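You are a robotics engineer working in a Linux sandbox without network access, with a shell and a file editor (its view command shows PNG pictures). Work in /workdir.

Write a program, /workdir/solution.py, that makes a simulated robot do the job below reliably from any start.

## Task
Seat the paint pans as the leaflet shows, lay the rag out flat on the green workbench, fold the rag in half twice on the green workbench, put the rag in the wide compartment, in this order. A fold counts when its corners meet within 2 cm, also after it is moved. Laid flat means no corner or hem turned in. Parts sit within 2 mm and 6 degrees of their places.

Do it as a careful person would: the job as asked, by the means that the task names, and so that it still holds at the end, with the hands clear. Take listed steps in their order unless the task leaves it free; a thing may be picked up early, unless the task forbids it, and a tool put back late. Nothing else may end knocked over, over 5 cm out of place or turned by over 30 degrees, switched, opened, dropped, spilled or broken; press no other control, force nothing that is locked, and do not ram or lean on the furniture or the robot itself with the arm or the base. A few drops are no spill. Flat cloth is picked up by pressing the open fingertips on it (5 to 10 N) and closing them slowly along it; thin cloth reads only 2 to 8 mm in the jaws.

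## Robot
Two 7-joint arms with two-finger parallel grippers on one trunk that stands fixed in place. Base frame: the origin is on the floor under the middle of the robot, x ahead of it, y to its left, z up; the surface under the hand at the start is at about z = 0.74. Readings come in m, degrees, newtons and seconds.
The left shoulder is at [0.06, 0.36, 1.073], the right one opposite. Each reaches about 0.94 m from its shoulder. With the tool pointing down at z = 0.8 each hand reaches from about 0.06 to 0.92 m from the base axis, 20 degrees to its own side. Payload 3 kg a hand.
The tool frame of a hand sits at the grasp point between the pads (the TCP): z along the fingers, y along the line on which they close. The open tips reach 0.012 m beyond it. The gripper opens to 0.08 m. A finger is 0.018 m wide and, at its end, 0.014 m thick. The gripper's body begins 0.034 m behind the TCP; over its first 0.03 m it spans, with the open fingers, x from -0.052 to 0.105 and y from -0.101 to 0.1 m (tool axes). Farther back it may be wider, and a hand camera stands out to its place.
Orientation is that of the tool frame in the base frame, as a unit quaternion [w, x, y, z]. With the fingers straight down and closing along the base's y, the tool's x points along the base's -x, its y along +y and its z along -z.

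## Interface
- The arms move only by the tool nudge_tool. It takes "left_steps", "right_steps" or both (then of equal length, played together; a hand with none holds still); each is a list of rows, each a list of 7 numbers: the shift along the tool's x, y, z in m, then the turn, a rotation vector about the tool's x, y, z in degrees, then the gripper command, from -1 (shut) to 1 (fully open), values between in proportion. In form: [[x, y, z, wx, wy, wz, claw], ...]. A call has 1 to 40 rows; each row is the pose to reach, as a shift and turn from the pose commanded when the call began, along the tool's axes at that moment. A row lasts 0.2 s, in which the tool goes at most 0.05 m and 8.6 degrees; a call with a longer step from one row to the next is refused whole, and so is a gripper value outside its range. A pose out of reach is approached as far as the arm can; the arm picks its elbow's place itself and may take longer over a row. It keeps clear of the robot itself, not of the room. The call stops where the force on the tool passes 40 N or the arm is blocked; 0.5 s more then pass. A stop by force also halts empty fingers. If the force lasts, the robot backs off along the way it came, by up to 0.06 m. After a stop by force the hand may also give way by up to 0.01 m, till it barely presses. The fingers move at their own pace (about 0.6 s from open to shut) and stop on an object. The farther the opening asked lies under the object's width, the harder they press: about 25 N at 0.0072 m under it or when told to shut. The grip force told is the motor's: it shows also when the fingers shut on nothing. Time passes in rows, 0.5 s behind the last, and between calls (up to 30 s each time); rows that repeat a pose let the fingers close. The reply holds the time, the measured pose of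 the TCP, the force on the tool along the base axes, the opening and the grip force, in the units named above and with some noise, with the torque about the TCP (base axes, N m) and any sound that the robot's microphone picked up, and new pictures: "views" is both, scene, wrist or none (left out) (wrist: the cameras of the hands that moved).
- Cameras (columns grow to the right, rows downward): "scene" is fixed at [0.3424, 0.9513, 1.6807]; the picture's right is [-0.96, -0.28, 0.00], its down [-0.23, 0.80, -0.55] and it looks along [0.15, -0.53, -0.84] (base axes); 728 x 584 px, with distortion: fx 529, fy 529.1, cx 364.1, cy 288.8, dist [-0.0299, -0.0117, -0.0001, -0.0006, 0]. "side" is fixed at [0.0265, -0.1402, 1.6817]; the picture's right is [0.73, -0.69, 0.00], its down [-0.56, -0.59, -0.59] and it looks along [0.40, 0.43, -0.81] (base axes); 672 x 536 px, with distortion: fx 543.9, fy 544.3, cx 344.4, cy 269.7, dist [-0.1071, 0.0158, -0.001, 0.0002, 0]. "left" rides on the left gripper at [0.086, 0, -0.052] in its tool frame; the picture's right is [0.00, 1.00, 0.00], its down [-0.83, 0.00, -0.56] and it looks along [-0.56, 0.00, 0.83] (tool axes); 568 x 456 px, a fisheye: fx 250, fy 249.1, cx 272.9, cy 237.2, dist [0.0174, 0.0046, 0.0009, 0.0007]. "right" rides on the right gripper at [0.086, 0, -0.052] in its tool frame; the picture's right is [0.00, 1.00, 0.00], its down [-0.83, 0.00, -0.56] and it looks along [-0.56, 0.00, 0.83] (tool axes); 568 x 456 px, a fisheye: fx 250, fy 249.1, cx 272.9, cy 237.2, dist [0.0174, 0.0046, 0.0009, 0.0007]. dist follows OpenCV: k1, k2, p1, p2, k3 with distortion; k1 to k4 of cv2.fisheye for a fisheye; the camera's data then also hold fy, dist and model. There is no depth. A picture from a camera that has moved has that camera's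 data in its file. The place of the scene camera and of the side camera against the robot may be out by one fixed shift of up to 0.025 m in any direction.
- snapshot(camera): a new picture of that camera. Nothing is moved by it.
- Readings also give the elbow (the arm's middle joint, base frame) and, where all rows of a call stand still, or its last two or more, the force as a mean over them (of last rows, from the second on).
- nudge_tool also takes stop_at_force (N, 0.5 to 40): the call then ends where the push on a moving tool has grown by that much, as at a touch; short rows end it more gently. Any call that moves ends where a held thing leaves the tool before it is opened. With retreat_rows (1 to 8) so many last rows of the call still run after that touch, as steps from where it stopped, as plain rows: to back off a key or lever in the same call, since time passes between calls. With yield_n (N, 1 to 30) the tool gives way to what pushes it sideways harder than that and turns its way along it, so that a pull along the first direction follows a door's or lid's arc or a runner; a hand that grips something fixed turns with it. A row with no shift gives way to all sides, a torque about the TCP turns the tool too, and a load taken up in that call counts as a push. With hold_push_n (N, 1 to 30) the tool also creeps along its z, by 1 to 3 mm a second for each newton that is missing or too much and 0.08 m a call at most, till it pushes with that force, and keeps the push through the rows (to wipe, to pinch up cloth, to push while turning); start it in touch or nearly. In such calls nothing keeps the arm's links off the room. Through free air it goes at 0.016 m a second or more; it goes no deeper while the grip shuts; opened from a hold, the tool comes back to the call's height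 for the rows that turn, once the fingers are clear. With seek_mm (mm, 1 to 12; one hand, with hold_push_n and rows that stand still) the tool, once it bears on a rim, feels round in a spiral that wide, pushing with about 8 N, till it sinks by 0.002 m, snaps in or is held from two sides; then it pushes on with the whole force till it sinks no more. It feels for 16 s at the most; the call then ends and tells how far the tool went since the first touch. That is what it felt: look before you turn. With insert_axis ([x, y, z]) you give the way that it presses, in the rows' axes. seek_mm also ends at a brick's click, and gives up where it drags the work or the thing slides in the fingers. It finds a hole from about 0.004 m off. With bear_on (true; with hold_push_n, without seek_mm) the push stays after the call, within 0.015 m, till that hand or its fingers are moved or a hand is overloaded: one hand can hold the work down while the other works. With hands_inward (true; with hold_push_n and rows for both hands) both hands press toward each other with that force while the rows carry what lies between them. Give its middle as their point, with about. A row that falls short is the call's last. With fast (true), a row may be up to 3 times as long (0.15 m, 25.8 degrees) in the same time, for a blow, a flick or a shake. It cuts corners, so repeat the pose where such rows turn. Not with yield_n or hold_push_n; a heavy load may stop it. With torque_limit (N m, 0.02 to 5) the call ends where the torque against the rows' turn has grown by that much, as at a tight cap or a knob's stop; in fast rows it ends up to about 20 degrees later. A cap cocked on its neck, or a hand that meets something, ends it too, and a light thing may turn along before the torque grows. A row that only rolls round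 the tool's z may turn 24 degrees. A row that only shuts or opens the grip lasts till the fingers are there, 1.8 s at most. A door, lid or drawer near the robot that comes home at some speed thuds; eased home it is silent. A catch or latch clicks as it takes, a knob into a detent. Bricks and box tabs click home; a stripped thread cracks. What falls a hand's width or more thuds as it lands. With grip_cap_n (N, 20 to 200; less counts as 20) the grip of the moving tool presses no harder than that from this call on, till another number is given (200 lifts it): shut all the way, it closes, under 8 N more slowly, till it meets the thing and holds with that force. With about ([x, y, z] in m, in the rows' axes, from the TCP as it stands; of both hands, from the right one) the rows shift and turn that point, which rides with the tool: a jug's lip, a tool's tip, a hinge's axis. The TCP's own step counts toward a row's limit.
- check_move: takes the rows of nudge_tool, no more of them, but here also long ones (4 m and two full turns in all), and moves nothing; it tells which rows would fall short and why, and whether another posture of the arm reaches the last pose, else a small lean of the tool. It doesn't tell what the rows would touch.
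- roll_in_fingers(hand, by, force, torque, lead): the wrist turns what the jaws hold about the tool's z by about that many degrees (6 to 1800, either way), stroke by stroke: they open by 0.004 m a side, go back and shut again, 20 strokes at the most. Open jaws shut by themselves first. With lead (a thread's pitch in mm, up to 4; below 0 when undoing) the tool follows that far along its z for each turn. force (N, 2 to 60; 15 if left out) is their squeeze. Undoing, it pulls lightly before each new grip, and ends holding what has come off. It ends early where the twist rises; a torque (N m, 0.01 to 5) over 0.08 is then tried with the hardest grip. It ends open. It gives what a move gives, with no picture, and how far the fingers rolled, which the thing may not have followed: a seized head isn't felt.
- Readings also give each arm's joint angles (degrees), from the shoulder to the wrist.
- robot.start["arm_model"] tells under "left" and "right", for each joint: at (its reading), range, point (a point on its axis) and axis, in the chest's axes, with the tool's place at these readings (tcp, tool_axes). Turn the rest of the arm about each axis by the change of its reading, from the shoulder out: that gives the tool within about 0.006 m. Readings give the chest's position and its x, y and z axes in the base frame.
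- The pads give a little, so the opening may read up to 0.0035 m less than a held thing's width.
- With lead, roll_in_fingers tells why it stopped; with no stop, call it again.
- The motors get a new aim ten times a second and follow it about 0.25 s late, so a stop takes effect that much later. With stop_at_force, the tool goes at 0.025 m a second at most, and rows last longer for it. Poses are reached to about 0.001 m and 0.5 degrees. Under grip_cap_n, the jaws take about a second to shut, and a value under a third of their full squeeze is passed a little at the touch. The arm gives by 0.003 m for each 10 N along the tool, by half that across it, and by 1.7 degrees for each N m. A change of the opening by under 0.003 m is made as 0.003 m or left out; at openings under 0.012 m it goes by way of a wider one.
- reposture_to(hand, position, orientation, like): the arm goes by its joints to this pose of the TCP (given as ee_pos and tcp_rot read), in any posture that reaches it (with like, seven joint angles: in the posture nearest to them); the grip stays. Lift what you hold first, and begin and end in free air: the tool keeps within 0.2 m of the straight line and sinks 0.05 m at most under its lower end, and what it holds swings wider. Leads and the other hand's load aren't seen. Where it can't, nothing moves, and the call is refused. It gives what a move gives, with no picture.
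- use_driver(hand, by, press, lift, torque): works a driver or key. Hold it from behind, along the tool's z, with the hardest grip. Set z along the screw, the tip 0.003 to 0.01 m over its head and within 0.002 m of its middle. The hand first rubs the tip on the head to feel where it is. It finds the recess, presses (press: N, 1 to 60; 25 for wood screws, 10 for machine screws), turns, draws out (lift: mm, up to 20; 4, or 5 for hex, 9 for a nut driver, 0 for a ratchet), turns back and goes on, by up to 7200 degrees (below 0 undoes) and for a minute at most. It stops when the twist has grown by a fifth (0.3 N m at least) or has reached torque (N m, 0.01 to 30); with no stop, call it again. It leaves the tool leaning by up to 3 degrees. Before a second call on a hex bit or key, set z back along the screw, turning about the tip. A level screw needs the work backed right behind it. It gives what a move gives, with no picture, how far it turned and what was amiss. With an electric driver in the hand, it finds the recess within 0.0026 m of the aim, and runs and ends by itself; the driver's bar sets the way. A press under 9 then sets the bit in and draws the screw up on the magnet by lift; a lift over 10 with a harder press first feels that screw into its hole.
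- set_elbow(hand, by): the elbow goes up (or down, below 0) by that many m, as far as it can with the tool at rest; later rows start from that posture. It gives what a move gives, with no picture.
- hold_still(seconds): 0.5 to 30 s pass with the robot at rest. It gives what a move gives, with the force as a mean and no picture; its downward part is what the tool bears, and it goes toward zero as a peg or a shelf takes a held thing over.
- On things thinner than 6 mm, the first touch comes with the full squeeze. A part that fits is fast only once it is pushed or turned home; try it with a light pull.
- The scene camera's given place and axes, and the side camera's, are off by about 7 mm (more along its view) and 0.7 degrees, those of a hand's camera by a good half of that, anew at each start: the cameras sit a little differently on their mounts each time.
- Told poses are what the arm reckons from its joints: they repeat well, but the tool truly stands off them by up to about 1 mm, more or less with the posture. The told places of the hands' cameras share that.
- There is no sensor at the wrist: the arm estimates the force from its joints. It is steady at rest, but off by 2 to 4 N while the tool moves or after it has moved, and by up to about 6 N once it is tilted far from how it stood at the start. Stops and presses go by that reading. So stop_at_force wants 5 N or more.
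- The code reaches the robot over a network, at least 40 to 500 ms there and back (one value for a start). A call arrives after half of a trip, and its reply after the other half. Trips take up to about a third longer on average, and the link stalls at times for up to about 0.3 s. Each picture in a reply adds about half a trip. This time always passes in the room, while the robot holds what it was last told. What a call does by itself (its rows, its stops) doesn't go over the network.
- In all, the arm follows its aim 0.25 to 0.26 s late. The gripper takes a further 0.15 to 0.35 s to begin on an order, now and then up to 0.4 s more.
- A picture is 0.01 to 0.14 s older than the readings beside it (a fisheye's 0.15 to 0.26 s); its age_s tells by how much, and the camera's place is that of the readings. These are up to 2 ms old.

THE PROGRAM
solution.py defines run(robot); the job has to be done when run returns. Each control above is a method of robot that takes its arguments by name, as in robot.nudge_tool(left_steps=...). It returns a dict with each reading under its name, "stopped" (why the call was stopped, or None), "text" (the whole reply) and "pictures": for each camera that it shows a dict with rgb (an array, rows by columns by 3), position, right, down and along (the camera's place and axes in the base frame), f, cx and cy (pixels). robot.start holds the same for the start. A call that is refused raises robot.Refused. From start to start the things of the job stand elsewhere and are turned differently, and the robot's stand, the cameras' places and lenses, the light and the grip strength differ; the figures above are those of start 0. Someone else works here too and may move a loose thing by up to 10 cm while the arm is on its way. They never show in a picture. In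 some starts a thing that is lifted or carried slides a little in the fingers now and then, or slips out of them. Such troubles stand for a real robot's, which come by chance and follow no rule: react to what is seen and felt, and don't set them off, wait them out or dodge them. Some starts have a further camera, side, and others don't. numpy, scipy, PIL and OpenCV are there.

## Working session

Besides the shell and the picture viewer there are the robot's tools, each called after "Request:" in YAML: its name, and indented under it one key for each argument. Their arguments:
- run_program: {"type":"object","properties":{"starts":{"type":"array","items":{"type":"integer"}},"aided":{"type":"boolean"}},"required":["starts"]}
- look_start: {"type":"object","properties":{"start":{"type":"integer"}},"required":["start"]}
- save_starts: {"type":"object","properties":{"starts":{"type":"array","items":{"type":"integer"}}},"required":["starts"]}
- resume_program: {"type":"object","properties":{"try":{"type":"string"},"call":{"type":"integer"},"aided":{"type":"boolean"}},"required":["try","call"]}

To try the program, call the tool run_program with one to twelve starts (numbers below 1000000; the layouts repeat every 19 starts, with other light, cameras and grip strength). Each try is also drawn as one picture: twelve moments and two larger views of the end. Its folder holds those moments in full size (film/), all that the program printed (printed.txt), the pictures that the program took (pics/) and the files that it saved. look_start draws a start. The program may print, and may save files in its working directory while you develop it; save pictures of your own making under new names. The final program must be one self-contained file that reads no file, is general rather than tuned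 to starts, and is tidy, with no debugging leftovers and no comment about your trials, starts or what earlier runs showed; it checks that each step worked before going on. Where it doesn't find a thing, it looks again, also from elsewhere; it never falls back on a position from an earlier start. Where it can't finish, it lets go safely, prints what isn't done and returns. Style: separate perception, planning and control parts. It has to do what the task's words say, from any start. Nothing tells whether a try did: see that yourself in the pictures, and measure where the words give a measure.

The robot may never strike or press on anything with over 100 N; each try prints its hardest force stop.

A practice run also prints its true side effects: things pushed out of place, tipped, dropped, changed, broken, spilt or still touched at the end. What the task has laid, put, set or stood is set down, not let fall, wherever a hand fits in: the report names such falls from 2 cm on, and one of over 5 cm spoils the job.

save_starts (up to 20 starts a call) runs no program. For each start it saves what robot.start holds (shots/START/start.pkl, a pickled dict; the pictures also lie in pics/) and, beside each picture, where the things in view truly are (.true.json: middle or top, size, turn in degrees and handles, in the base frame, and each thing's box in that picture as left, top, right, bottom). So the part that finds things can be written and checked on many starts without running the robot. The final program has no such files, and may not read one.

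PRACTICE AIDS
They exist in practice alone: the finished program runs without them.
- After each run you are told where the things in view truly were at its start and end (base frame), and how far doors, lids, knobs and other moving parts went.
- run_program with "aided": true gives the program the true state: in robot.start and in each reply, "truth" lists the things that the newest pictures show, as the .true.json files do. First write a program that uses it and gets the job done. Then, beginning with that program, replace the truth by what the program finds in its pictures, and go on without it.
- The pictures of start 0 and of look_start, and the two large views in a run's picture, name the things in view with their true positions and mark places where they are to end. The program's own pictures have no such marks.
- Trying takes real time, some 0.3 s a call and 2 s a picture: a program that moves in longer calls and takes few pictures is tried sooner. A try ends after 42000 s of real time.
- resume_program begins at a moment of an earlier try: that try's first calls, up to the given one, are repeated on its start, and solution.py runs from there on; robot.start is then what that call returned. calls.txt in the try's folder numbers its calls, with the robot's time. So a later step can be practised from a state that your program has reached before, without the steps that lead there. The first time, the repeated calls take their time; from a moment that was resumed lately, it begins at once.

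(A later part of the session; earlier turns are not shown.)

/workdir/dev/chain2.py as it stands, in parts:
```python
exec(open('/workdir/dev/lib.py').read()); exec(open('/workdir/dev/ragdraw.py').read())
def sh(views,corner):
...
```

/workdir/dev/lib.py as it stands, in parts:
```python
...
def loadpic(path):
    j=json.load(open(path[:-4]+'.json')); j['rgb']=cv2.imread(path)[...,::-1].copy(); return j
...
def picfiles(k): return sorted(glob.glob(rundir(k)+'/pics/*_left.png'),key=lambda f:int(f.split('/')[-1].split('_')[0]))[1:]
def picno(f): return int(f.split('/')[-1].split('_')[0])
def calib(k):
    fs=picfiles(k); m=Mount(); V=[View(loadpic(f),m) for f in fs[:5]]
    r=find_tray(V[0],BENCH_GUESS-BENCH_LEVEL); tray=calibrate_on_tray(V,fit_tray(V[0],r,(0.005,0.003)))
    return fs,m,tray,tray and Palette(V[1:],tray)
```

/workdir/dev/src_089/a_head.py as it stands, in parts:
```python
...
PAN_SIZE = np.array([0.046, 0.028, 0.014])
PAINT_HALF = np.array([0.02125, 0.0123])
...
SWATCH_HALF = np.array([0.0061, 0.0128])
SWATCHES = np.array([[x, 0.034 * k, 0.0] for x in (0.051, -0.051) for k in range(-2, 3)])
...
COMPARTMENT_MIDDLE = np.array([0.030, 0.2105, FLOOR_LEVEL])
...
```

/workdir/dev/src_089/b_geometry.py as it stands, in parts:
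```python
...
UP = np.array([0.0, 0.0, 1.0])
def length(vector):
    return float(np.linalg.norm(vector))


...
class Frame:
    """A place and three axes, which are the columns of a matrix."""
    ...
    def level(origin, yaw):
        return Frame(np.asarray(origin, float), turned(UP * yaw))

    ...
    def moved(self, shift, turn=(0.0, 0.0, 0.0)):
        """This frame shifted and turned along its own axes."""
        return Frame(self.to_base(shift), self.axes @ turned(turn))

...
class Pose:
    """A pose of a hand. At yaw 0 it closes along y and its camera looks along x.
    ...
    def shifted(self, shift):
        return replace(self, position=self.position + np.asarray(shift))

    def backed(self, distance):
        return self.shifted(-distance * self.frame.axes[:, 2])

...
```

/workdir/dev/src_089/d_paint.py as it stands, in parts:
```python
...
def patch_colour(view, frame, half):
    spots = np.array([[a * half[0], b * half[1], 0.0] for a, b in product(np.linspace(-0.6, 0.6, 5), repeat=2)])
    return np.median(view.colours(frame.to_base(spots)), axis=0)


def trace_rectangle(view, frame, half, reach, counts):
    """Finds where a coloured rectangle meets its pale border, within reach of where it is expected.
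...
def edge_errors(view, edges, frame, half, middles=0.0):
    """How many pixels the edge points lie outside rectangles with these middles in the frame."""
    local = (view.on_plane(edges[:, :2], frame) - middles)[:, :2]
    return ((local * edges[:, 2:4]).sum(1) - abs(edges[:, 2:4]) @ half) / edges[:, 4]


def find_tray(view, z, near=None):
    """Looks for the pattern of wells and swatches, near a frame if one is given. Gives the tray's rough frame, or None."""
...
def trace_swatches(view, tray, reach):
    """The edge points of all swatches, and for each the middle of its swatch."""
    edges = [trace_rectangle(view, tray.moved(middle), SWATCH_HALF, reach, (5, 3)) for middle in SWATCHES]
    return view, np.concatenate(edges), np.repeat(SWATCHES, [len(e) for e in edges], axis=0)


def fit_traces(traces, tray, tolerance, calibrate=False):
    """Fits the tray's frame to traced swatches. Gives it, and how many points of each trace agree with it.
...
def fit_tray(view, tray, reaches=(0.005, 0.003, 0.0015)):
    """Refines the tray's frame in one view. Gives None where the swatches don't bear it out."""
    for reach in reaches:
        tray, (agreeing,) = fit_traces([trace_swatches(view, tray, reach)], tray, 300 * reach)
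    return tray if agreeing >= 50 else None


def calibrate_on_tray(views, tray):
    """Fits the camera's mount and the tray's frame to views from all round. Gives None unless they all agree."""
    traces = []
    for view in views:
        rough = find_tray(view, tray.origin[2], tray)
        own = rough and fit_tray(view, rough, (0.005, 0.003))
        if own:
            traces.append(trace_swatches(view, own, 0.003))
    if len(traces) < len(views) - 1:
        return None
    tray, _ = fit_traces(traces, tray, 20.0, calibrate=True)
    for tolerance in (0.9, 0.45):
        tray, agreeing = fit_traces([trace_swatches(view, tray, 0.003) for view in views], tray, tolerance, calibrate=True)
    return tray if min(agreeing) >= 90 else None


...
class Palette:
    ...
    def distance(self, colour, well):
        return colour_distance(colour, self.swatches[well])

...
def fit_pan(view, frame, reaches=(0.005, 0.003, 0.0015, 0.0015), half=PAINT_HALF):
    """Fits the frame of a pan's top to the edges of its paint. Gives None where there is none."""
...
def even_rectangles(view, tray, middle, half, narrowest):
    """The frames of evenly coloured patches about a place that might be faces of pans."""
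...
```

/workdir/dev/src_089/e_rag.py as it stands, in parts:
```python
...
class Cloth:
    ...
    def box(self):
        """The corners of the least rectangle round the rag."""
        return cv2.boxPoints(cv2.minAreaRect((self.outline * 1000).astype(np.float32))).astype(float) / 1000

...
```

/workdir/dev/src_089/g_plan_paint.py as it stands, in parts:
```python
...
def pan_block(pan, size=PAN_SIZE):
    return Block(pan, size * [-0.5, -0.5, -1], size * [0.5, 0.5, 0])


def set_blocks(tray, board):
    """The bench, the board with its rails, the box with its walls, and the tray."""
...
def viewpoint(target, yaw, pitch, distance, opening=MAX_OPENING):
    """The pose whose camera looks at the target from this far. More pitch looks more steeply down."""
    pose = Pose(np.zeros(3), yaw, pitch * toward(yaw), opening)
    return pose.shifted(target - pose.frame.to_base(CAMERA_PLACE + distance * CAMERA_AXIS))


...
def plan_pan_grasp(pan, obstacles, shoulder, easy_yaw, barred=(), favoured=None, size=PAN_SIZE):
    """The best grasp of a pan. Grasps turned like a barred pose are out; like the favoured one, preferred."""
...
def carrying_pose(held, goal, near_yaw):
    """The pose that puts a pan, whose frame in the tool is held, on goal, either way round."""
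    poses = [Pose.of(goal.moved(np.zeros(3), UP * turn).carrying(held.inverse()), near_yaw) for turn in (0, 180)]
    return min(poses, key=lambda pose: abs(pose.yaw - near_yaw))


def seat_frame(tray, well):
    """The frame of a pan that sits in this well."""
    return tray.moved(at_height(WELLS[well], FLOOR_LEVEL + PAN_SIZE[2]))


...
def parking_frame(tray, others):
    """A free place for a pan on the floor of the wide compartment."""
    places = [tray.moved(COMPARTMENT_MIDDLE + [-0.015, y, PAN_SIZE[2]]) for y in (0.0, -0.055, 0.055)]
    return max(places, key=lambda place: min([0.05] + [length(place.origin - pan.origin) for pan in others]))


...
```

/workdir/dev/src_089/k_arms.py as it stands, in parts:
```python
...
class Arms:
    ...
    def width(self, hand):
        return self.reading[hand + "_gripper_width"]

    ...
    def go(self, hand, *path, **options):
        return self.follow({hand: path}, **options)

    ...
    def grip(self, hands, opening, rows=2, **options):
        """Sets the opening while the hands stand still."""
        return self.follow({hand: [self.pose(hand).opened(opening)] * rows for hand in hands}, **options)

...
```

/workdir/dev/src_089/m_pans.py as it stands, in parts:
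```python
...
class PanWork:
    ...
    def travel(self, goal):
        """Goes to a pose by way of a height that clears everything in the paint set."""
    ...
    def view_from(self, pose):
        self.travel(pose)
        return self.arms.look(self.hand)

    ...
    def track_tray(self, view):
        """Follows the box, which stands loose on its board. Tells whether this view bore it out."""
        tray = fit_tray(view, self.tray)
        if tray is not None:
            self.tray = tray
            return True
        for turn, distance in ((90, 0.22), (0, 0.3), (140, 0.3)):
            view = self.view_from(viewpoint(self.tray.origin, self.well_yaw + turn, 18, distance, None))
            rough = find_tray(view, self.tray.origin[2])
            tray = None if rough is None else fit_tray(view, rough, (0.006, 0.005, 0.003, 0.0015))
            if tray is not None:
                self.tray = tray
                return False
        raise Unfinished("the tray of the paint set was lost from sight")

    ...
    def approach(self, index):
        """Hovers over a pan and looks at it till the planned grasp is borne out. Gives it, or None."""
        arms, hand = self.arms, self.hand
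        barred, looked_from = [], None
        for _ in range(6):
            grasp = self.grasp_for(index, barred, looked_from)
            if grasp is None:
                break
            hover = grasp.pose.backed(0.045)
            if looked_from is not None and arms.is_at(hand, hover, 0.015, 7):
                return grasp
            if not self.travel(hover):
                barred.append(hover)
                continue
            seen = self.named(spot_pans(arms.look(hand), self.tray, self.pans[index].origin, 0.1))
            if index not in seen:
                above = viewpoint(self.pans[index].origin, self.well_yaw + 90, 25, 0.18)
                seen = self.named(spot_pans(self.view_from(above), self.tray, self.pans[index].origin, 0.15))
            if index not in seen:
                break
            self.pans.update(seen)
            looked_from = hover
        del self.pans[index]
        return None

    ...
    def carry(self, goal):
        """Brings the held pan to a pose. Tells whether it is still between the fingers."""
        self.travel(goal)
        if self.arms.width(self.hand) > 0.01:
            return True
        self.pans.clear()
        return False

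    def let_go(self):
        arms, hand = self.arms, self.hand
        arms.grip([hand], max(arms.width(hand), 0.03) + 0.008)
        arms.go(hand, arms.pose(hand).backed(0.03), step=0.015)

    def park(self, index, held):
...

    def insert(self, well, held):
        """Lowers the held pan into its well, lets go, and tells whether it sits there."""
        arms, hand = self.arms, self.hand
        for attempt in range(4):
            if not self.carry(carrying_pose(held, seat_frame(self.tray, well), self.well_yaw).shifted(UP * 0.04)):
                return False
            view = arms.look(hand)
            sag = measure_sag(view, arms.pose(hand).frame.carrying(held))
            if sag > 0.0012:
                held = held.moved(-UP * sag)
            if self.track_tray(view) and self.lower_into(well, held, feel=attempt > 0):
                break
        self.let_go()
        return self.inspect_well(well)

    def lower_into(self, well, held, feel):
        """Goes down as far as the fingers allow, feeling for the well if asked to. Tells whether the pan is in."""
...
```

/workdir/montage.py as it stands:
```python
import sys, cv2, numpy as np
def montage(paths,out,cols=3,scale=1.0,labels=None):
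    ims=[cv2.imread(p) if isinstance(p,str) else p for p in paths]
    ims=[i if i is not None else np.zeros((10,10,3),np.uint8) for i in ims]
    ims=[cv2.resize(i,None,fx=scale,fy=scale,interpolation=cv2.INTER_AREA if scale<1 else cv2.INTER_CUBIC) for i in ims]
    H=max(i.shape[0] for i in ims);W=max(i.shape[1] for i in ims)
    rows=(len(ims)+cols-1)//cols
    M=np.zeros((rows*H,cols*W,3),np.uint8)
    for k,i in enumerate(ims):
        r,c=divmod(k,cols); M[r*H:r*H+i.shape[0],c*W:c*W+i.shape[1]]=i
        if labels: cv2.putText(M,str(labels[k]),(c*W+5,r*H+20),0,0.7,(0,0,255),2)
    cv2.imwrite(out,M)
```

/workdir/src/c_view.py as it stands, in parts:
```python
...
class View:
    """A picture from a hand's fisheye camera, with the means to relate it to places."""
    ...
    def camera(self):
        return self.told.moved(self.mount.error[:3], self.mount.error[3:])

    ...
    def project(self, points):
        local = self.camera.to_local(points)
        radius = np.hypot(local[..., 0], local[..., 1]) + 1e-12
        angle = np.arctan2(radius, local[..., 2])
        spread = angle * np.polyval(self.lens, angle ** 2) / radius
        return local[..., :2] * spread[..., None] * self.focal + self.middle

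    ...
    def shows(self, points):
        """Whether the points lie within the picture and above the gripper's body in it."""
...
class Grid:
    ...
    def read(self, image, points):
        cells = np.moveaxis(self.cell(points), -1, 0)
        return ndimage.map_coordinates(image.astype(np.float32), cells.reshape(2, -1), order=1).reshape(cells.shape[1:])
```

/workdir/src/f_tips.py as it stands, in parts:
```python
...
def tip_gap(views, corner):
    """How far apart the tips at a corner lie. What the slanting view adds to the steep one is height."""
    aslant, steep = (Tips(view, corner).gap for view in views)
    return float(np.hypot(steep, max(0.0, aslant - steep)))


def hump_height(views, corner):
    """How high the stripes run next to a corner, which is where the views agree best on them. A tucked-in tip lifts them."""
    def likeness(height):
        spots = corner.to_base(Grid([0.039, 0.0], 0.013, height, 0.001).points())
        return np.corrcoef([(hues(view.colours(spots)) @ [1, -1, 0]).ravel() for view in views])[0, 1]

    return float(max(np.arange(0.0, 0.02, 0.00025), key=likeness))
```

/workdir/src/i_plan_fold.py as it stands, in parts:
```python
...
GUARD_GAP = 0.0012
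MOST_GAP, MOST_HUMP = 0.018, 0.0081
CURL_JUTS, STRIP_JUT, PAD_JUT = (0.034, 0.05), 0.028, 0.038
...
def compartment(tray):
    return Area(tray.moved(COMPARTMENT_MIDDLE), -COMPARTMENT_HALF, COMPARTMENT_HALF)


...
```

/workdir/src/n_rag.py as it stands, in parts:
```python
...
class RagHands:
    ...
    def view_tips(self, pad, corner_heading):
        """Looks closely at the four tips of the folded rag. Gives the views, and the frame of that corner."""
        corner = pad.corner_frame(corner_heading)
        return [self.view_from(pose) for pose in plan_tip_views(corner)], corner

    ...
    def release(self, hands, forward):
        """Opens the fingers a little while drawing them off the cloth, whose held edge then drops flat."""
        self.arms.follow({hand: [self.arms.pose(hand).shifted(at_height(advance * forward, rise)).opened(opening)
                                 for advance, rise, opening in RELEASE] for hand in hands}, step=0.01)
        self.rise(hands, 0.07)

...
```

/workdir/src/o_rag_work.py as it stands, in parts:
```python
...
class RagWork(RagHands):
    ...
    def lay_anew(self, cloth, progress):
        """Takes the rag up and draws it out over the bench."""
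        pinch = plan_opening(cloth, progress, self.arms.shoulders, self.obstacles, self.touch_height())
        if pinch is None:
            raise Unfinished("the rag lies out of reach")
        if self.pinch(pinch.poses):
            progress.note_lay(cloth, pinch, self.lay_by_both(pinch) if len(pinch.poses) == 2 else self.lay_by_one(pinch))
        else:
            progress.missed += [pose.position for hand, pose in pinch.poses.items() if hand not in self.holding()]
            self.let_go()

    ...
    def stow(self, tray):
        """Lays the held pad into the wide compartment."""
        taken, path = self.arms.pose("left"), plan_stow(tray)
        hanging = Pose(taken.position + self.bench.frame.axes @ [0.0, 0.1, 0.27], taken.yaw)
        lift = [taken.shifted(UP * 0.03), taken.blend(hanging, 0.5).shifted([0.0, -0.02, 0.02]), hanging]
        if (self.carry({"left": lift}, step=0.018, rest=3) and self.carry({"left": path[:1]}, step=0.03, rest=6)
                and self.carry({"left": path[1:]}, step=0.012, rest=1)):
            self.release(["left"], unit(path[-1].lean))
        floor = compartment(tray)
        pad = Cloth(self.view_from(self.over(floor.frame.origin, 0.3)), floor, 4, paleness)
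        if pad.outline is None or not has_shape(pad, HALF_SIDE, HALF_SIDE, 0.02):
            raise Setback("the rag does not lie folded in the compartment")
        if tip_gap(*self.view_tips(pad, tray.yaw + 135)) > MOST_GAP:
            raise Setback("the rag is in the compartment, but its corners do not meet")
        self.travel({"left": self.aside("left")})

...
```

View /workdir/v/a.png

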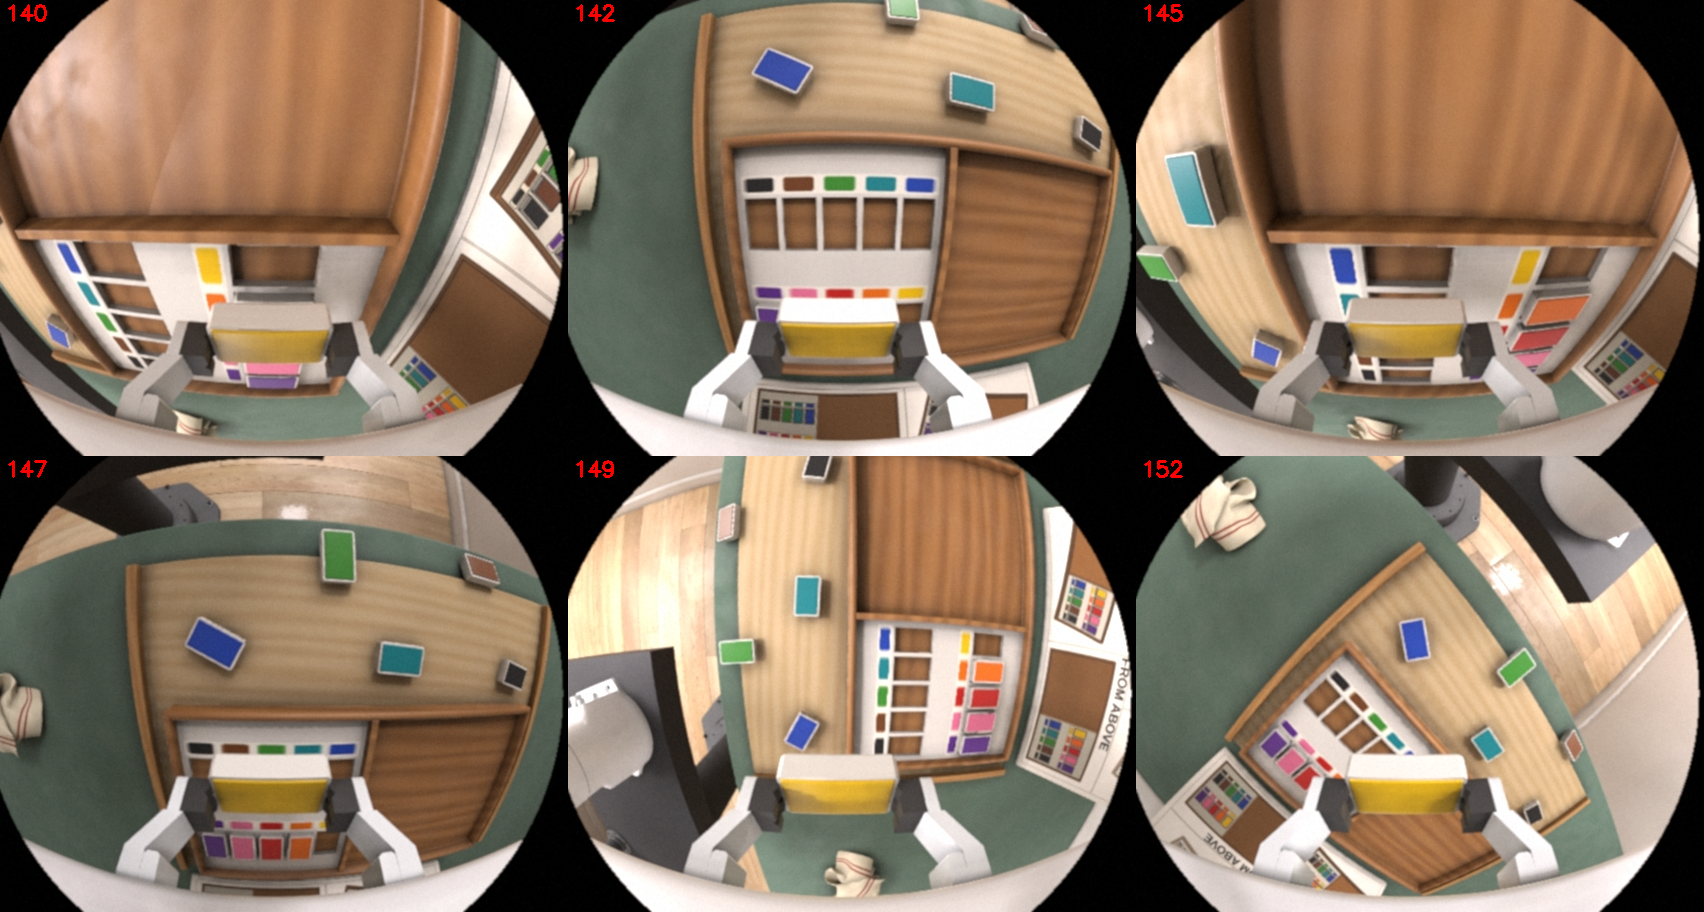

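```bash
cd /workdir; cat > /tmp/t16.py <<'E'
exec(open('/workdir/dev/lib.py').read())
fs,m,tray,P=calib('95:5016'); print(tray.origin*1e3)
def cnt(v,t,reaches):
    for reach in reaches:
        t,(a,)=fit_traces([trace_swatches(v,t,reach)],t,300*reach)
    _,e,mid=trace_swatches(v,t,reaches[-1]); ok=abs(edge_errors(v,e,t,SWATCH_HALF,mid))<.8
    return np.round(t.origin*1e3,1),round(t.yaw,1),a,[int((ok&(mid==s).all(1)).sum()) for s in SWATCHES]
for f in fs[-6:]:
    v=View(loadpic(f),m); print(picno(f),'true start',*cnt(v,tray,(.005,.003,.0015)))
    r=find_tray(v,tray.origin[2])
    if r: print('     found',np.round(r.origin*1e3),r.yaw,*cnt(v,r,(.006,.005,.003,.0015)))
E
python /tmp/t16.py; sed -n 1,22p runs/095_start5025/log.txt | cut -c1-120; sed -n 95,182p src/g_plan_paint.py; python - <<'E'
exec(open('/workdir/dev/lib.py').read())
fs=picfiles('95:5037'); fs=[f for f in fs if picno(f)>760][:15]
montage(fs,'v/a.png',5,.66,[picno(f) for f in fs])
E
```

```text
[546.26 431.16 760.76]
140 true start [547.  431.3 761.7] 0.4 41 [8, 1, 1, 7, 13, 1, 0, 0, 0, 11]
142 true start [546.6 431.3 760.4] 0.4 112 [12, 9, 9, 4, 0, 15, 16, 16, 16, 16]
     found [445. 431. 761.] 0.0 [444.6 430.6 760.2] 0.4 81 [16, 16, 16, 16, 16, 0, 1, 0, 0, 0]
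145 true start [546.8 431.5 760.9] 0.5 82 [5, 5, 0, 13, 16, 8, 11, 0, 8, 16]
147 true start [546.2 431.9 760.4] 0.4 103 [7, 13, 13, 16, 0, 13, 9, 9, 9, 11]
149 true start [546.3 431.9 760.9] 0.5 33 [2, 11, 1, 0, 0, 3, 4, 4, 3, 5]
     found [547. 431. 761.] 0.0 [546.3 431.8 760.9] 0.5 33 [2, 11, 1, 0, 0, 3, 4, 4, 3, 5]
152 true start [546.  431.8 760.1] 0.2 27 [3, 13, 2, 1, 1, 1, 4, 1, 0, 0]
[11] == TRAY t 22 [497 480 761] [1.07 1.   0.98]
[17] UNWIND left [-18.9, -5.6, 3.6, 152.2, 0.6, 33.3, -16.1]
[19] survey () [0, 1, 2, 3, 4, 5, 6, 7, 8, 9] []
[76] survey (1,) [1, 2, 3, 4, 5, 6, 7, 8, 9] [0]
[82] UNWIND left [-15.7, -5.8, 0.2, 151.9, 0.1, 34.0, -75.5]
[108] survey (1,) [1, 2, 3, 4, 5, 6, 7, 8, 9] [0]
[138] survey (1,) [1, 2, 3, 4, 5, 6, 7, 8, 9] [0]
[144] UNWIND left [-16.1, -5.7, 0.7, 151.9, 0.0, 33.9, -75.3]
[170] survey (1,) [1, 2, 3, 4, 5, 6, 7, 8, 9] [0]
[200] survey (1,) [1, 2, 3, 4, 5, 6, 7, 8, 9] [0]
[206] UNWIND left [-16.3, -5.7, 1.0, 151.9, 0.2, 33.9, -75.7]
[232] survey (1,) [1, 2, 3, 4, 5, 6, 7, 8, 9] [0]
[417]    SHORT left hand out of reach, approached as far as the arm can: row 10 (row 10: joint 2, 4 at its end (1 is at 
[419] UNWIND left [-15.5, -5.1, 0.0, 152.3, 0.2, 32.7, -75.5]
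[420]    SHORT left hand out of reach, approached as far as the arm can: row 6 (row 6: joint 2, 4 at its end (1 is at th
[423] UNWIND left [-14.1, -6.2, -1.4, 152.0, -0.2, 34.0, -75.2]
[424]    SHORT left hand out of reach, approached as far as the arm can: row 7 (row 7: joint 2, 4 at its end (1 is at th
[425]    SHORT left hand out of reach, approached as far as the arm can: row 1 (row 1: the arm would meet the robot's bo
[426] UNWIND left [-14.0, -6.0, -1.4, 151.9, -0.4, 34.4, -75.2]
[427]    SHORT left hand out of reach, approached as far as the arm can: row 7 (row 7: joint 2, 4 at its end (1 is at th
[429]    SHORT left hand out of reach, approached as far as the arm can: row 1 (row 1: the arm would meet the robot's bo
[430] UNWIND left [-17.6, -6.1, 2.2, 151.9, 0.7, 34.3, -16.4]
                       replace(pose, position=tips - TIP_REACH * tool.axes[:, 2], opening=width + slack))


def settled(pan):
    """A pan's frame without the small tilts that are noise, or that the jaws take out."""
    if pan.tilt < 5.5:
        return Frame.level(pan.origin, pan.yaw)
    rise = np.degrees(np.arcsin(pan.axes[2, 0]))
    return pan.moved(np.zeros(3), (0, rise, 0)) if abs(rise) < 11 else pan


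def turned_alike(a, b):
    return abs(a.yaw - b.yaw) < 20 and length(np.subtract(a.lean, b.lean)) < 5


def plan_pan_grasp(pan, obstacles, shoulder, easy_yaw, barred=(), favoured=None, size=PAN_SIZE):
    """The best grasp of a pan. Grasps turned like a barred pose are out; like the favoured one, preferred."""
    blocks = [pan_block(pan, size)] + [block for block in obstacles if block.distance(pan.origin) < 0.14]
    options = [(drawback - 0.003 * (favoured is not None and turned_alike(pose, favoured)), width, direct, pose)
               for drawback, width, direct, pose in pan_grasp_options(pan, size, shoulder, easy_yaw)
               if not any(turned_alike(pose, bad) for bad in barred)]
    best = None
    for drawback, width, direct, pose in sorted(options, key=lambda option: option[0]):
        if best is not None and best.score >= -drawback:
            break
        room = clearance(pose, blocks)
        score = -drawback - 0.5 * max(0.0, 0.003 - room) - 4 * max(0.0, 0.002 - room)
        if best is None or score > best.score:
            best = PanGrasp(pose, width, direct, room, score)
    return best


def fingertip_height(pose):
    """The height of the lowest corner of the fingers, with a pan between them."""
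    return float(pose.frame.to_base(hand_points(PAN_SIZE[0]))[:, 2].min())


def carrying_pose(held, goal, near_yaw):
    """The pose that puts a pan, whose frame in the tool is held, on goal, either way round."""
    poses = [Pose.of(goal.moved(np.zeros(3), UP * turn).carrying(held.inverse()), near_yaw) for turn in (0, 180)]
    return min(poses, key=lambda pose: abs(pose.yaw - near_yaw))


def seat_frame(tray, well):
    """The frame of a pan that sits in this well."""
    return tray.moved(at_height(WELLS[well], FLOOR_LEVEL + PAN_SIZE[2]))


def is_over_tray(pan, tray):
    place = tray.to_local(pan.origin)[:2]
    return bool((place > TRAY_LOW - 0.01).all() and (place < TRAY_HIGH + 0.01).all())


def is_seated(pan, tray, well):
    offset = seat_frame(tray, well).to_local(pan.origin)
    twist = wrapped(pan.yaw - tray.yaw, period=180)
    return length(offset[:2]) < 0.003 and offset[2] < 0.0016 and abs(twist) < 3 and pan.tilt < 6.5


def parking_frame(tray, others):
    """A free place for a pan on the floor of the wide compartment."""
    places = [tray.moved(COMPARTMENT_MIDDLE + [-0.015, y, PAN_SIZE[2]]) for y in (0.0, -0.055, 0.055)]
    return max(places, key=lambda place: min([0.05] + [length(place.origin - pan.origin) for pan in others]))


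def parking_pose(held, goal, near_yaw):
    """Sets a pan on goal; if it sits very askew in the fingers, on its edge, from which it tips flat."""
    flat = carrying_pose(held, goal, near_yaw)
    pose = replace(flat, lean=unit(flat.lean) * min(length(flat.lean), 24.0))
    corners = np.array(list(product((-0.5, 0.5), (-0.5, 0.5), (-1.0, 0.0)))) * PAN_SIZE
    lowest = min(pose.frame.carrying(held).to_base(corners)[:, 2].min(), fingertip_height(pose) - 0.001)
    return pose.shifted(UP * (goal.origin[2] - PAN_SIZE[2] - lowest))


def rolling_start(pan, near_yaw):
    """A way to take a tipped pan by its ends that leaves the hand most room to roll it."""
    yaw = wrapped(pan.yaw + 90, near_yaw, 180)
    return Pose(pan.origin, yaw, -10 * toward(yaw))


def plan_roll(held, size, tray, yaw):
    """The pose that lets a tipped pan down in the wide compartment, rolled onto its next face if it is held by its ends."""
    site = tray.to_base(COMPARTMENT_MIDDLE + [0.0, -0.02, 0.0])
    by_ends = abs(held.axes[1, 0]) > 0.7
    pose = Pose(site, yaw, (64 if size[1] > size[2] else 40) * toward(yaw)) if by_ends else Pose(site, yaw + 90)
    corners = held.to_base(size * np.array(list(product((-0.5, 0.5), (-0.5, 0.5), (-1, 0)))))
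    lowest = pose.frame.to_base(np.concatenate([corners, hand_points(size[0])]))[:, 2].min()
    return pose.shifted(UP * (site[2] + 0.003 - lowest))
```

View /workdir/v/a.png

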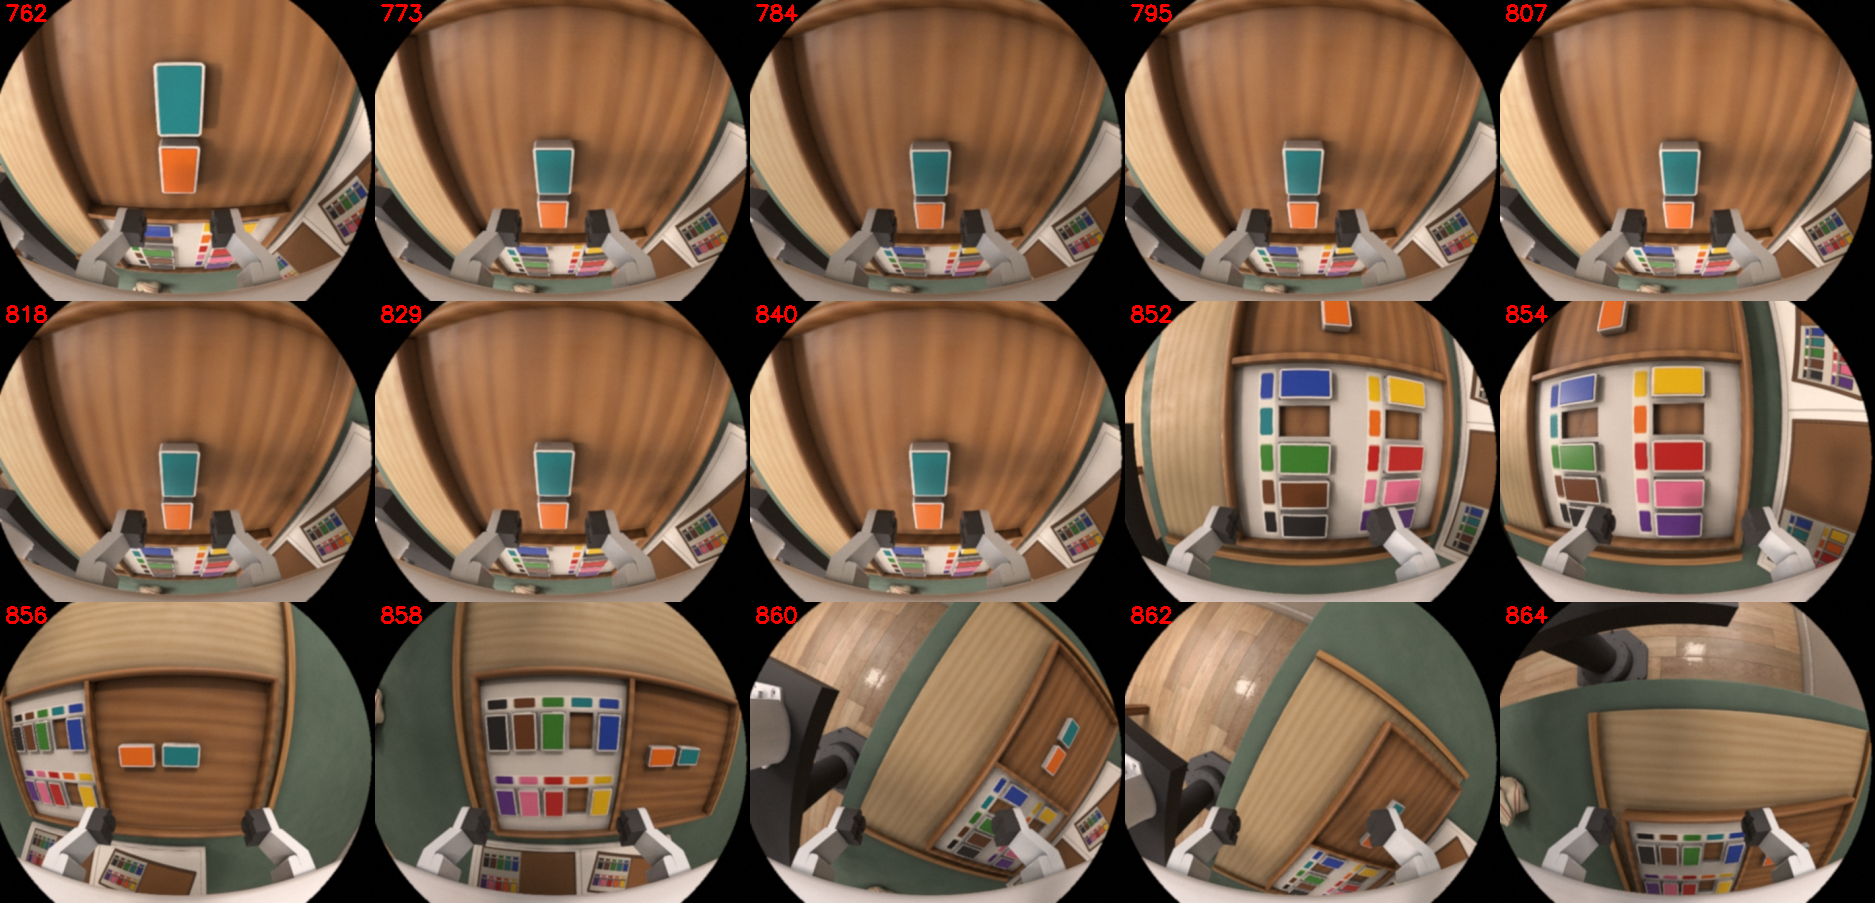

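```bash
cd /workdir; grep -B3 -A2 FORCE runs/095_start5062/log.txt | cut -c1-420; cat > /tmp/t25.py <<'E'
exec(open('/workdir/dev/lib.py').read())
fs,m,tray,P=calib('95:5025'); print(P.swatches[[1,4,3]])
pink=np.array([.295,.434,.763]); ims=[];lab=[]
for f in fs[5:]:
    if picno(f)>125: break
    v=View(loadpic(f),m)
    if not v.shows(pink[None])[0] or length((v.camera.origin-pink)[:2])>.16: continue
    G=[g for g in even_rectangles(v,tray,pink,.1,.011) if length((g.origin-pink)[:2])<.012]
    fr=Frame.level(pink,92); fit=fit_pan(v,G[0] if G else fr); col=patch_colour(v,fr,PAINT_HALF)
    print(picno(f),'guess',len(G),'fit',fit is not None,col,'dist %.0f'%P.distance(col,1),len(trace_rectangle(v,fr,PAINT_HALF,.003,(9,13))))
    u,w=v.project(pink).astype(int); ims.append(cv2.copyMakeBorder(cv2.imread(f),70,70,70,70,0)[w:w+140,u:u+140]); lab.append(picno(f))
montage(ims,'/workdir/v/a.png',8,1.6,lab)
E
python /tmp/t25.py
```

```text
[682] look 42 L1 size 0.61 [277 293 269 126]  open 0.61 0.773 ears  t 1538
[682]   plan hem 0.91 out [-1.  -0.2]
[688]    stopped: in row 1 (right hand): the force on the tool passed its limit at 55 N (the reading
[688]    FORCE nudge_tool {'grip_cap_n': 60, 'hold_push_n': 6.95} [('left', [0.4277, 0.0989, 0.7549], [0.6, -0.8, 5.7], [-35.7, 54.7, 60.1, 136.6, -82.7, 45.4, 11.5]), ('right', [0.4261, -0.1648, 0.7541], [-0.2, -2.3, 1.3], [20.5, 23.0, 4.5, 149.8, -14.2, 7.6, -59.1])]
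[688]   pinch True l [427 100 760] y-77 w13.9 r [ 426 -165  760] y98 w13.2  c2@9 c0@34
[697] look 43 L1 size 0.90 [297 310 301 306]  open 0.89 0.76 ears  t 1581
[[178.85  88.03 121.04]
 [248.04 201.04  33.8 ]
 [232.98 112.91  36.37]]
17 guess 2 fit True [204.7  102.74 140.73] dist 6 44
62 guess 0 fit False [204.61 124.48 153.68] dist 12 35
64 guess 2 fit True [189.15  93.73 130.12] dist 4 44
67 guess 0 fit False [198.02 120.66 146.72] dist 10 35
69 guess 2 fit True [197.92  98.26 136.36] dist 5 44
72 guess 0 fit False [201.64 123.68 152.01] dist 11 34
74 guess 2 fit True [199.72  99.13 137.25] dist 6 44
77 guess 0 fit False [207.   128.55 156.8 ] dist 12 35
79 guess 2 fit True [195.25  96.62 134.09] dist 4 44
82 guess 0 fit False [185.41 112.51 138.98] dist 10 34
84 guess 2 fit True [196.82  97.82 135.34] dist 5 44
87 guess 0 fit False [212.77 131.73 159.32] dist 13 32
89 guess 2 fit True [190.2   94.3  130.67] dist 5 44
91 guess 2 fit True [197.18  98.42 135.91] dist 5 44
99 guess 0 fit False [215.84 136.26 165.47] dist 14 30
101 guess 2 fit True [199.22  99.65 137.29] dist 6 44
106 guess 0 fit False [198.64 122.86 149.58] dist 11 35
108 guess 2 fit True [191.29  94.54 130.57] dist 5 44
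111 guess 0 fit False [200.15 124.08 151.29] dist 11 33
113 guess 2 fit True [195.93  97.44 133.32] dist 4 44
116 guess 0 fit False [214.62 130.92 163.03] dist 13 35
118 guess 2 fit True [188.03  92.59 127.5 ] dist 2 44
120 guess 0 fit False [204.23 124.36 152.1 ] dist 11 35
123 guess 2 fit True [181.2   89.14 123.44] dist 3 44
125 guess 0 fit False [199.16 119.55 148.64] dist 11 35
```

View /workdir/v/a.png

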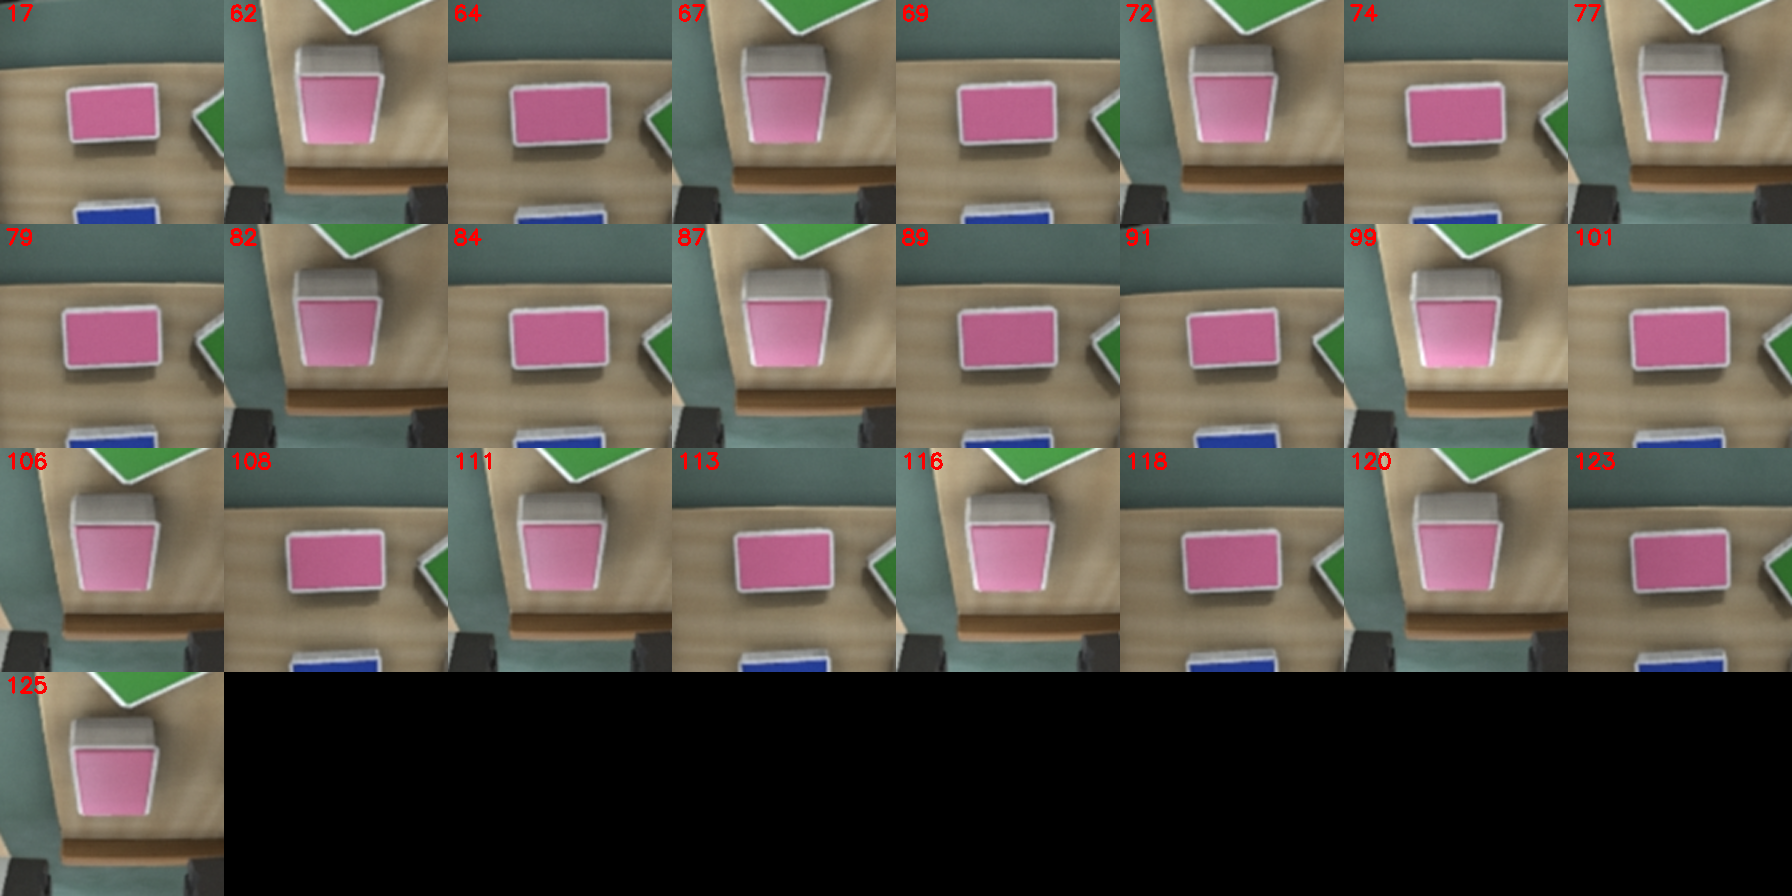

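```bash
cd /workdir; python - <<'E'
def sub(f,a,b):
    s=open(f).read(); assert s.count(a)==1,(f,a,s.count(a)); open(f,'w').write(s.replace(a,b))
f='src/m_pans.py'
sub(f,'''self.pans[index].origin, 0.15))
''','''self.pans[index].origin, 0.15))
                self.travel(hover)
''')
sub(f,'''        for turn, distance in ((90, 0.22), (0, 0.3), (140, 0.3)):
            view = self.view_from(viewpoint(self.tray.origin, self.well_yaw + turn, 18, distance, None))
            rough = find_tray(view, self.tray.origin[2])
            tray = None if rough is None else fit_tray(view, rough, (0.006, 0.005, 0.003, 0.0015))
            if tray is not None:
''','''        for turn, distance in ((0, 0.19), (90, 0.22), (0, 0.3), (140, 0.3)) * 2:
            tray = refind_tray(self.view_from(viewpoint(self.tray.origin, self.well_yaw + turn, 18, distance, None)), self.tray)
            if tray is not None:
''')
sub(f,'''    def let_go(self):
        arms, hand = self.arms, self.hand
        arms.grip([hand], max(arms.width(hand), 0.03) + 0.008)
        arms.go(hand, arms.pose(hand).backed(0.03), step=0.015)
''','''    def release(self):
        arms, hand = self.arms, self.hand
        arms.grip([hand], max(arms.width(hand), 0.03) + 0.008)
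        arms.go(hand, arms.pose(hand).backed(0.03), step=0.015)

    def let_go(self):
        """Sets a pan that is still held down in the wide compartment, and takes the hand clear."""
        pose = Pose(parking_frame(self.tray, self.pans.values()).origin, self.well_yaw)
        if self.arms.openings[self.hand] == 0 and self.carry(pose.shifted(UP * 0.04)):
            self.arms.go(self.hand, pose, step=0.004, stop_at_force=7)
        self.release()
''')
s=open(f).read(); print(s.count('self.let_go()')); open(f,'w').write(s.replace('self.let_go()','self.release()'))
sub(f,'''            if not self.carry(carrying_pose(held, seat_frame(self.tray, well), self.well_yaw).shifted(UP * 0.04)):
                return False
''','''            if not self.carry_over(well, held):
                return False
''')
sub(f,'''            if self.track_tray(view) and self.lower_into(well, held, feel=attempt > 0):
                break
''','''            aimed = self.track_tray(view) or attempt > 0 and self.carry_over(well, held)
            if aimed and self.lower_into(well, held, feel=attempt > 0):
                break
''')
sub(f,'''    def insert(self, well, held):''','''    def carry_over(self, well, held):
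        return self.carry(carrying_pose(held, seat_frame(self.tray, well), self.well_yaw).shifted(UP * 0.04))

    def insert(self, well, held):''')
f='src/d_paint.py'
sub(f,'''def calibrate_on_tray(''','''def refind_tray(view, last):
    """The tray's frame, where it last was or else wherever the view shows it. None unless both rows of swatches are seen."""
    for rough in filter(None, (last, find_tray(view, last.origin[2]))):
        tray = fit_tray(view, rough, (0.006, 0.005, 0.003, 0.003))
        rows = np.sign(trace_swatches(view, tray, 0.003)[2][:, 0]) if tray else np.zeros(0)
        if min(np.sum(rows > 0), np.sum(rows < 0)) >= 25:
            return tray
    return None


def calibrate_on_tray(''')
f='src/g_plan_paint.py'
sub(f,'''    """A free place for a pan on the floor of the wide compartment."""
    places = [tray.moved(COMPARTMENT_MIDDLE + [-0.015, y, PAN_SIZE[2]]) for y in (0.0, -0.055, 0.055)]
    return max(places, key=lambda place: min([0.05] + ''','''    """A free place for a pan in the wide compartment. The places are staggered, so that no pan blocks the ends of another."""
    places = [tray.moved(COMPARTMENT_MIDDLE + [0.045 * x - 0.01, 0.05 * y, PAN_SIZE[2]])
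              for x, y in ((0, 0), (1, 1), (1, -1), (-1, 1), (-1, -1))]
    return max(places, key=lambda place: min([0.064] + ''')
sub('src/i_plan_fold.py','MOST_GAP, MOST_HUMP = 0.018, 0.0081','''# How far apart the tips may lie, and how high the cloth next to them may stand: pressed on the bench, and loose in the box.
MOST_GAP, MOST_HUMP, MOST_LOOSE_HUMP = 0.018, 0.0081, 0.0101''')
sub('src/o_rag_work.py','''        if tip_gap(*self.view_tips(pad, tray.yaw + 135)) > MOST_GAP:
''','''        views, corner = self.view_tips(pad, tray.yaw + 135)
        if tip_gap(views, corner) > MOST_GAP or hump_height(views, corner) > MOST_LOOSE_HUMP:
''')
E
./build.sh; cat > /tmp/t17.py <<'E'
exec(open('/workdir/dev/lib.py').read())
fs,m,tray,P=calib('95:5016')
for f in fs[-5:]+fs[2:5]:
    v=View(loadpic(f),m); out=[]
    for sh in ((0,0),(.102,0),(0,.034),(0,-.068),(.02,.01),(-.035,0),(.006,.004)):
        t=refind_tray(v,tray.moved([*sh,0])); out.append(None if t is None else tuple(float(x) for x in np.round((t.origin-tray.origin)*1e3,1)))
    print(picno(f),out)
sh=np.array([.06,.36,1.073])
for T in ((.547,.4305),(.497,.38),(.497,.53),(.597,.48)):
  tray=Frame.level([*T,.7605],0); row=[]
  for turn in (0,90):
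    pans=[]
    for k in range(5): pans.append(parking_frame(tray,pans).moved(np.zeros(3),UP*turn))
    for k,p in enumerate(pans):
        g=plan_pan_grasp(p,set_blocks(tray,tray)+[pan_block(q) for q in pans if q is not p],sh,-20); row.append('%d/%.0f'%(g.direct,g.room*1e3))
  print(T,row)
E
python /tmp/t17.py; python dev/rounds.py 95:5064 95:5062 95:5012 95:145; grep -E "stowed" runs/095_start5062/log.txt; grep tips runs/095_start5064/log.txt
```

```text
3
142 [(0.3, 0.2, -0.3), None, (0.0, 34.3, 0.1), (0.8, -67.9, -0.3), None, None, (0.3, 0.2, -0.3)]
145 [(0.5, 0.3, 0.2), None, (0.3, 34.4, 0.1), None, None, None, (0.5, 0.3, 0.2)]
147 [(-0.1, 0.8, -0.4), None, (-0.8, 34.8, 0.1), (0.1, -67.3, -0.1), None, None, (-0.1, 0.8, -0.4)]
149 [(0.1, 0.6, -0.0), (106.3, -0.8, -8.1), (-0.1, 34.6, -0.3), (0.6, -67.4, 0.1), (0.1, 0.6, -0.0), (0.1, 0.6, -0.0), (0.1, 0.6, -0.0)]
152 [(-0.2, 0.6, -0.8), None, (-0.4, 34.6, -0.7), (0.2, -67.4, -1.0), None, None, (-0.2, 0.6, -0.8)]
8 [(0.0, 0.2, -0.1), (104.7, 0.5, -5.1), (-0.2, 34.2, 0.0), (0.5, -67.9, -0.2), (0.0, 0.2, -0.1), (0.0, 0.2, -0.1), (0.0, 0.2, -0.1)]
11 [(-0.1, -0.0, 0.0), (103.0, -0.1, -5.2), (-0.3, 34.1, 0.0), (0.4, -68.0, 0.1), (-0.1, -0.0, 0.0), (-0.1, -0.0, 0.0), (-0.1, -0.0, 0.0)]
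14 [(0.0, 0.0, 0.2), (103.2, -1.7, -4.6), (-0.2, 34.0, 0.1), (0.5, -68.0, 0.3), (0.0, 0.0, 0.2), (0.0, 0.0, 0.2), (0.0, 0.0, 0.2)]
(0.547, 0.4305) ['1/5', '1/5', '1/5', '1/5', '1/5', '1/5', '1/5', '1/5', '1/5', '1/5']
(0.497, 0.38) ['1/5', '1/5', '1/5', '1/5', '1/5', '1/5', '1/5', '1/5', '1/5', '1/5']
(0.497, 0.53) ['1/5', '1/5', '1/5', '1/5', '1/5', '1/5', '1/5', '1/5', '1/5', '1/5']
(0.597, 0.48) ['1/5', '1/5', '1/5', '1/5', '1/5', '1/5', '1/5', '1/5', '1/5', '1/5']
[584] == stowed 36 L4 size 0.24 [138 156 159 153]  gap 23 x [459 455 449 451] y [670 667 663 653] z [16 16 22 29] top 41 
[561] == tips padc [18  7] hump 6.5 gap 28 x [542 525 544 542] y [86 76 92 95] z [ 3  2 15  1] top 19
[587] == tips close [53 14] hump 11.2 gap 22 x [508 518 513 502] y [714 702 714 712] z [28 23 41 30] top 41
```

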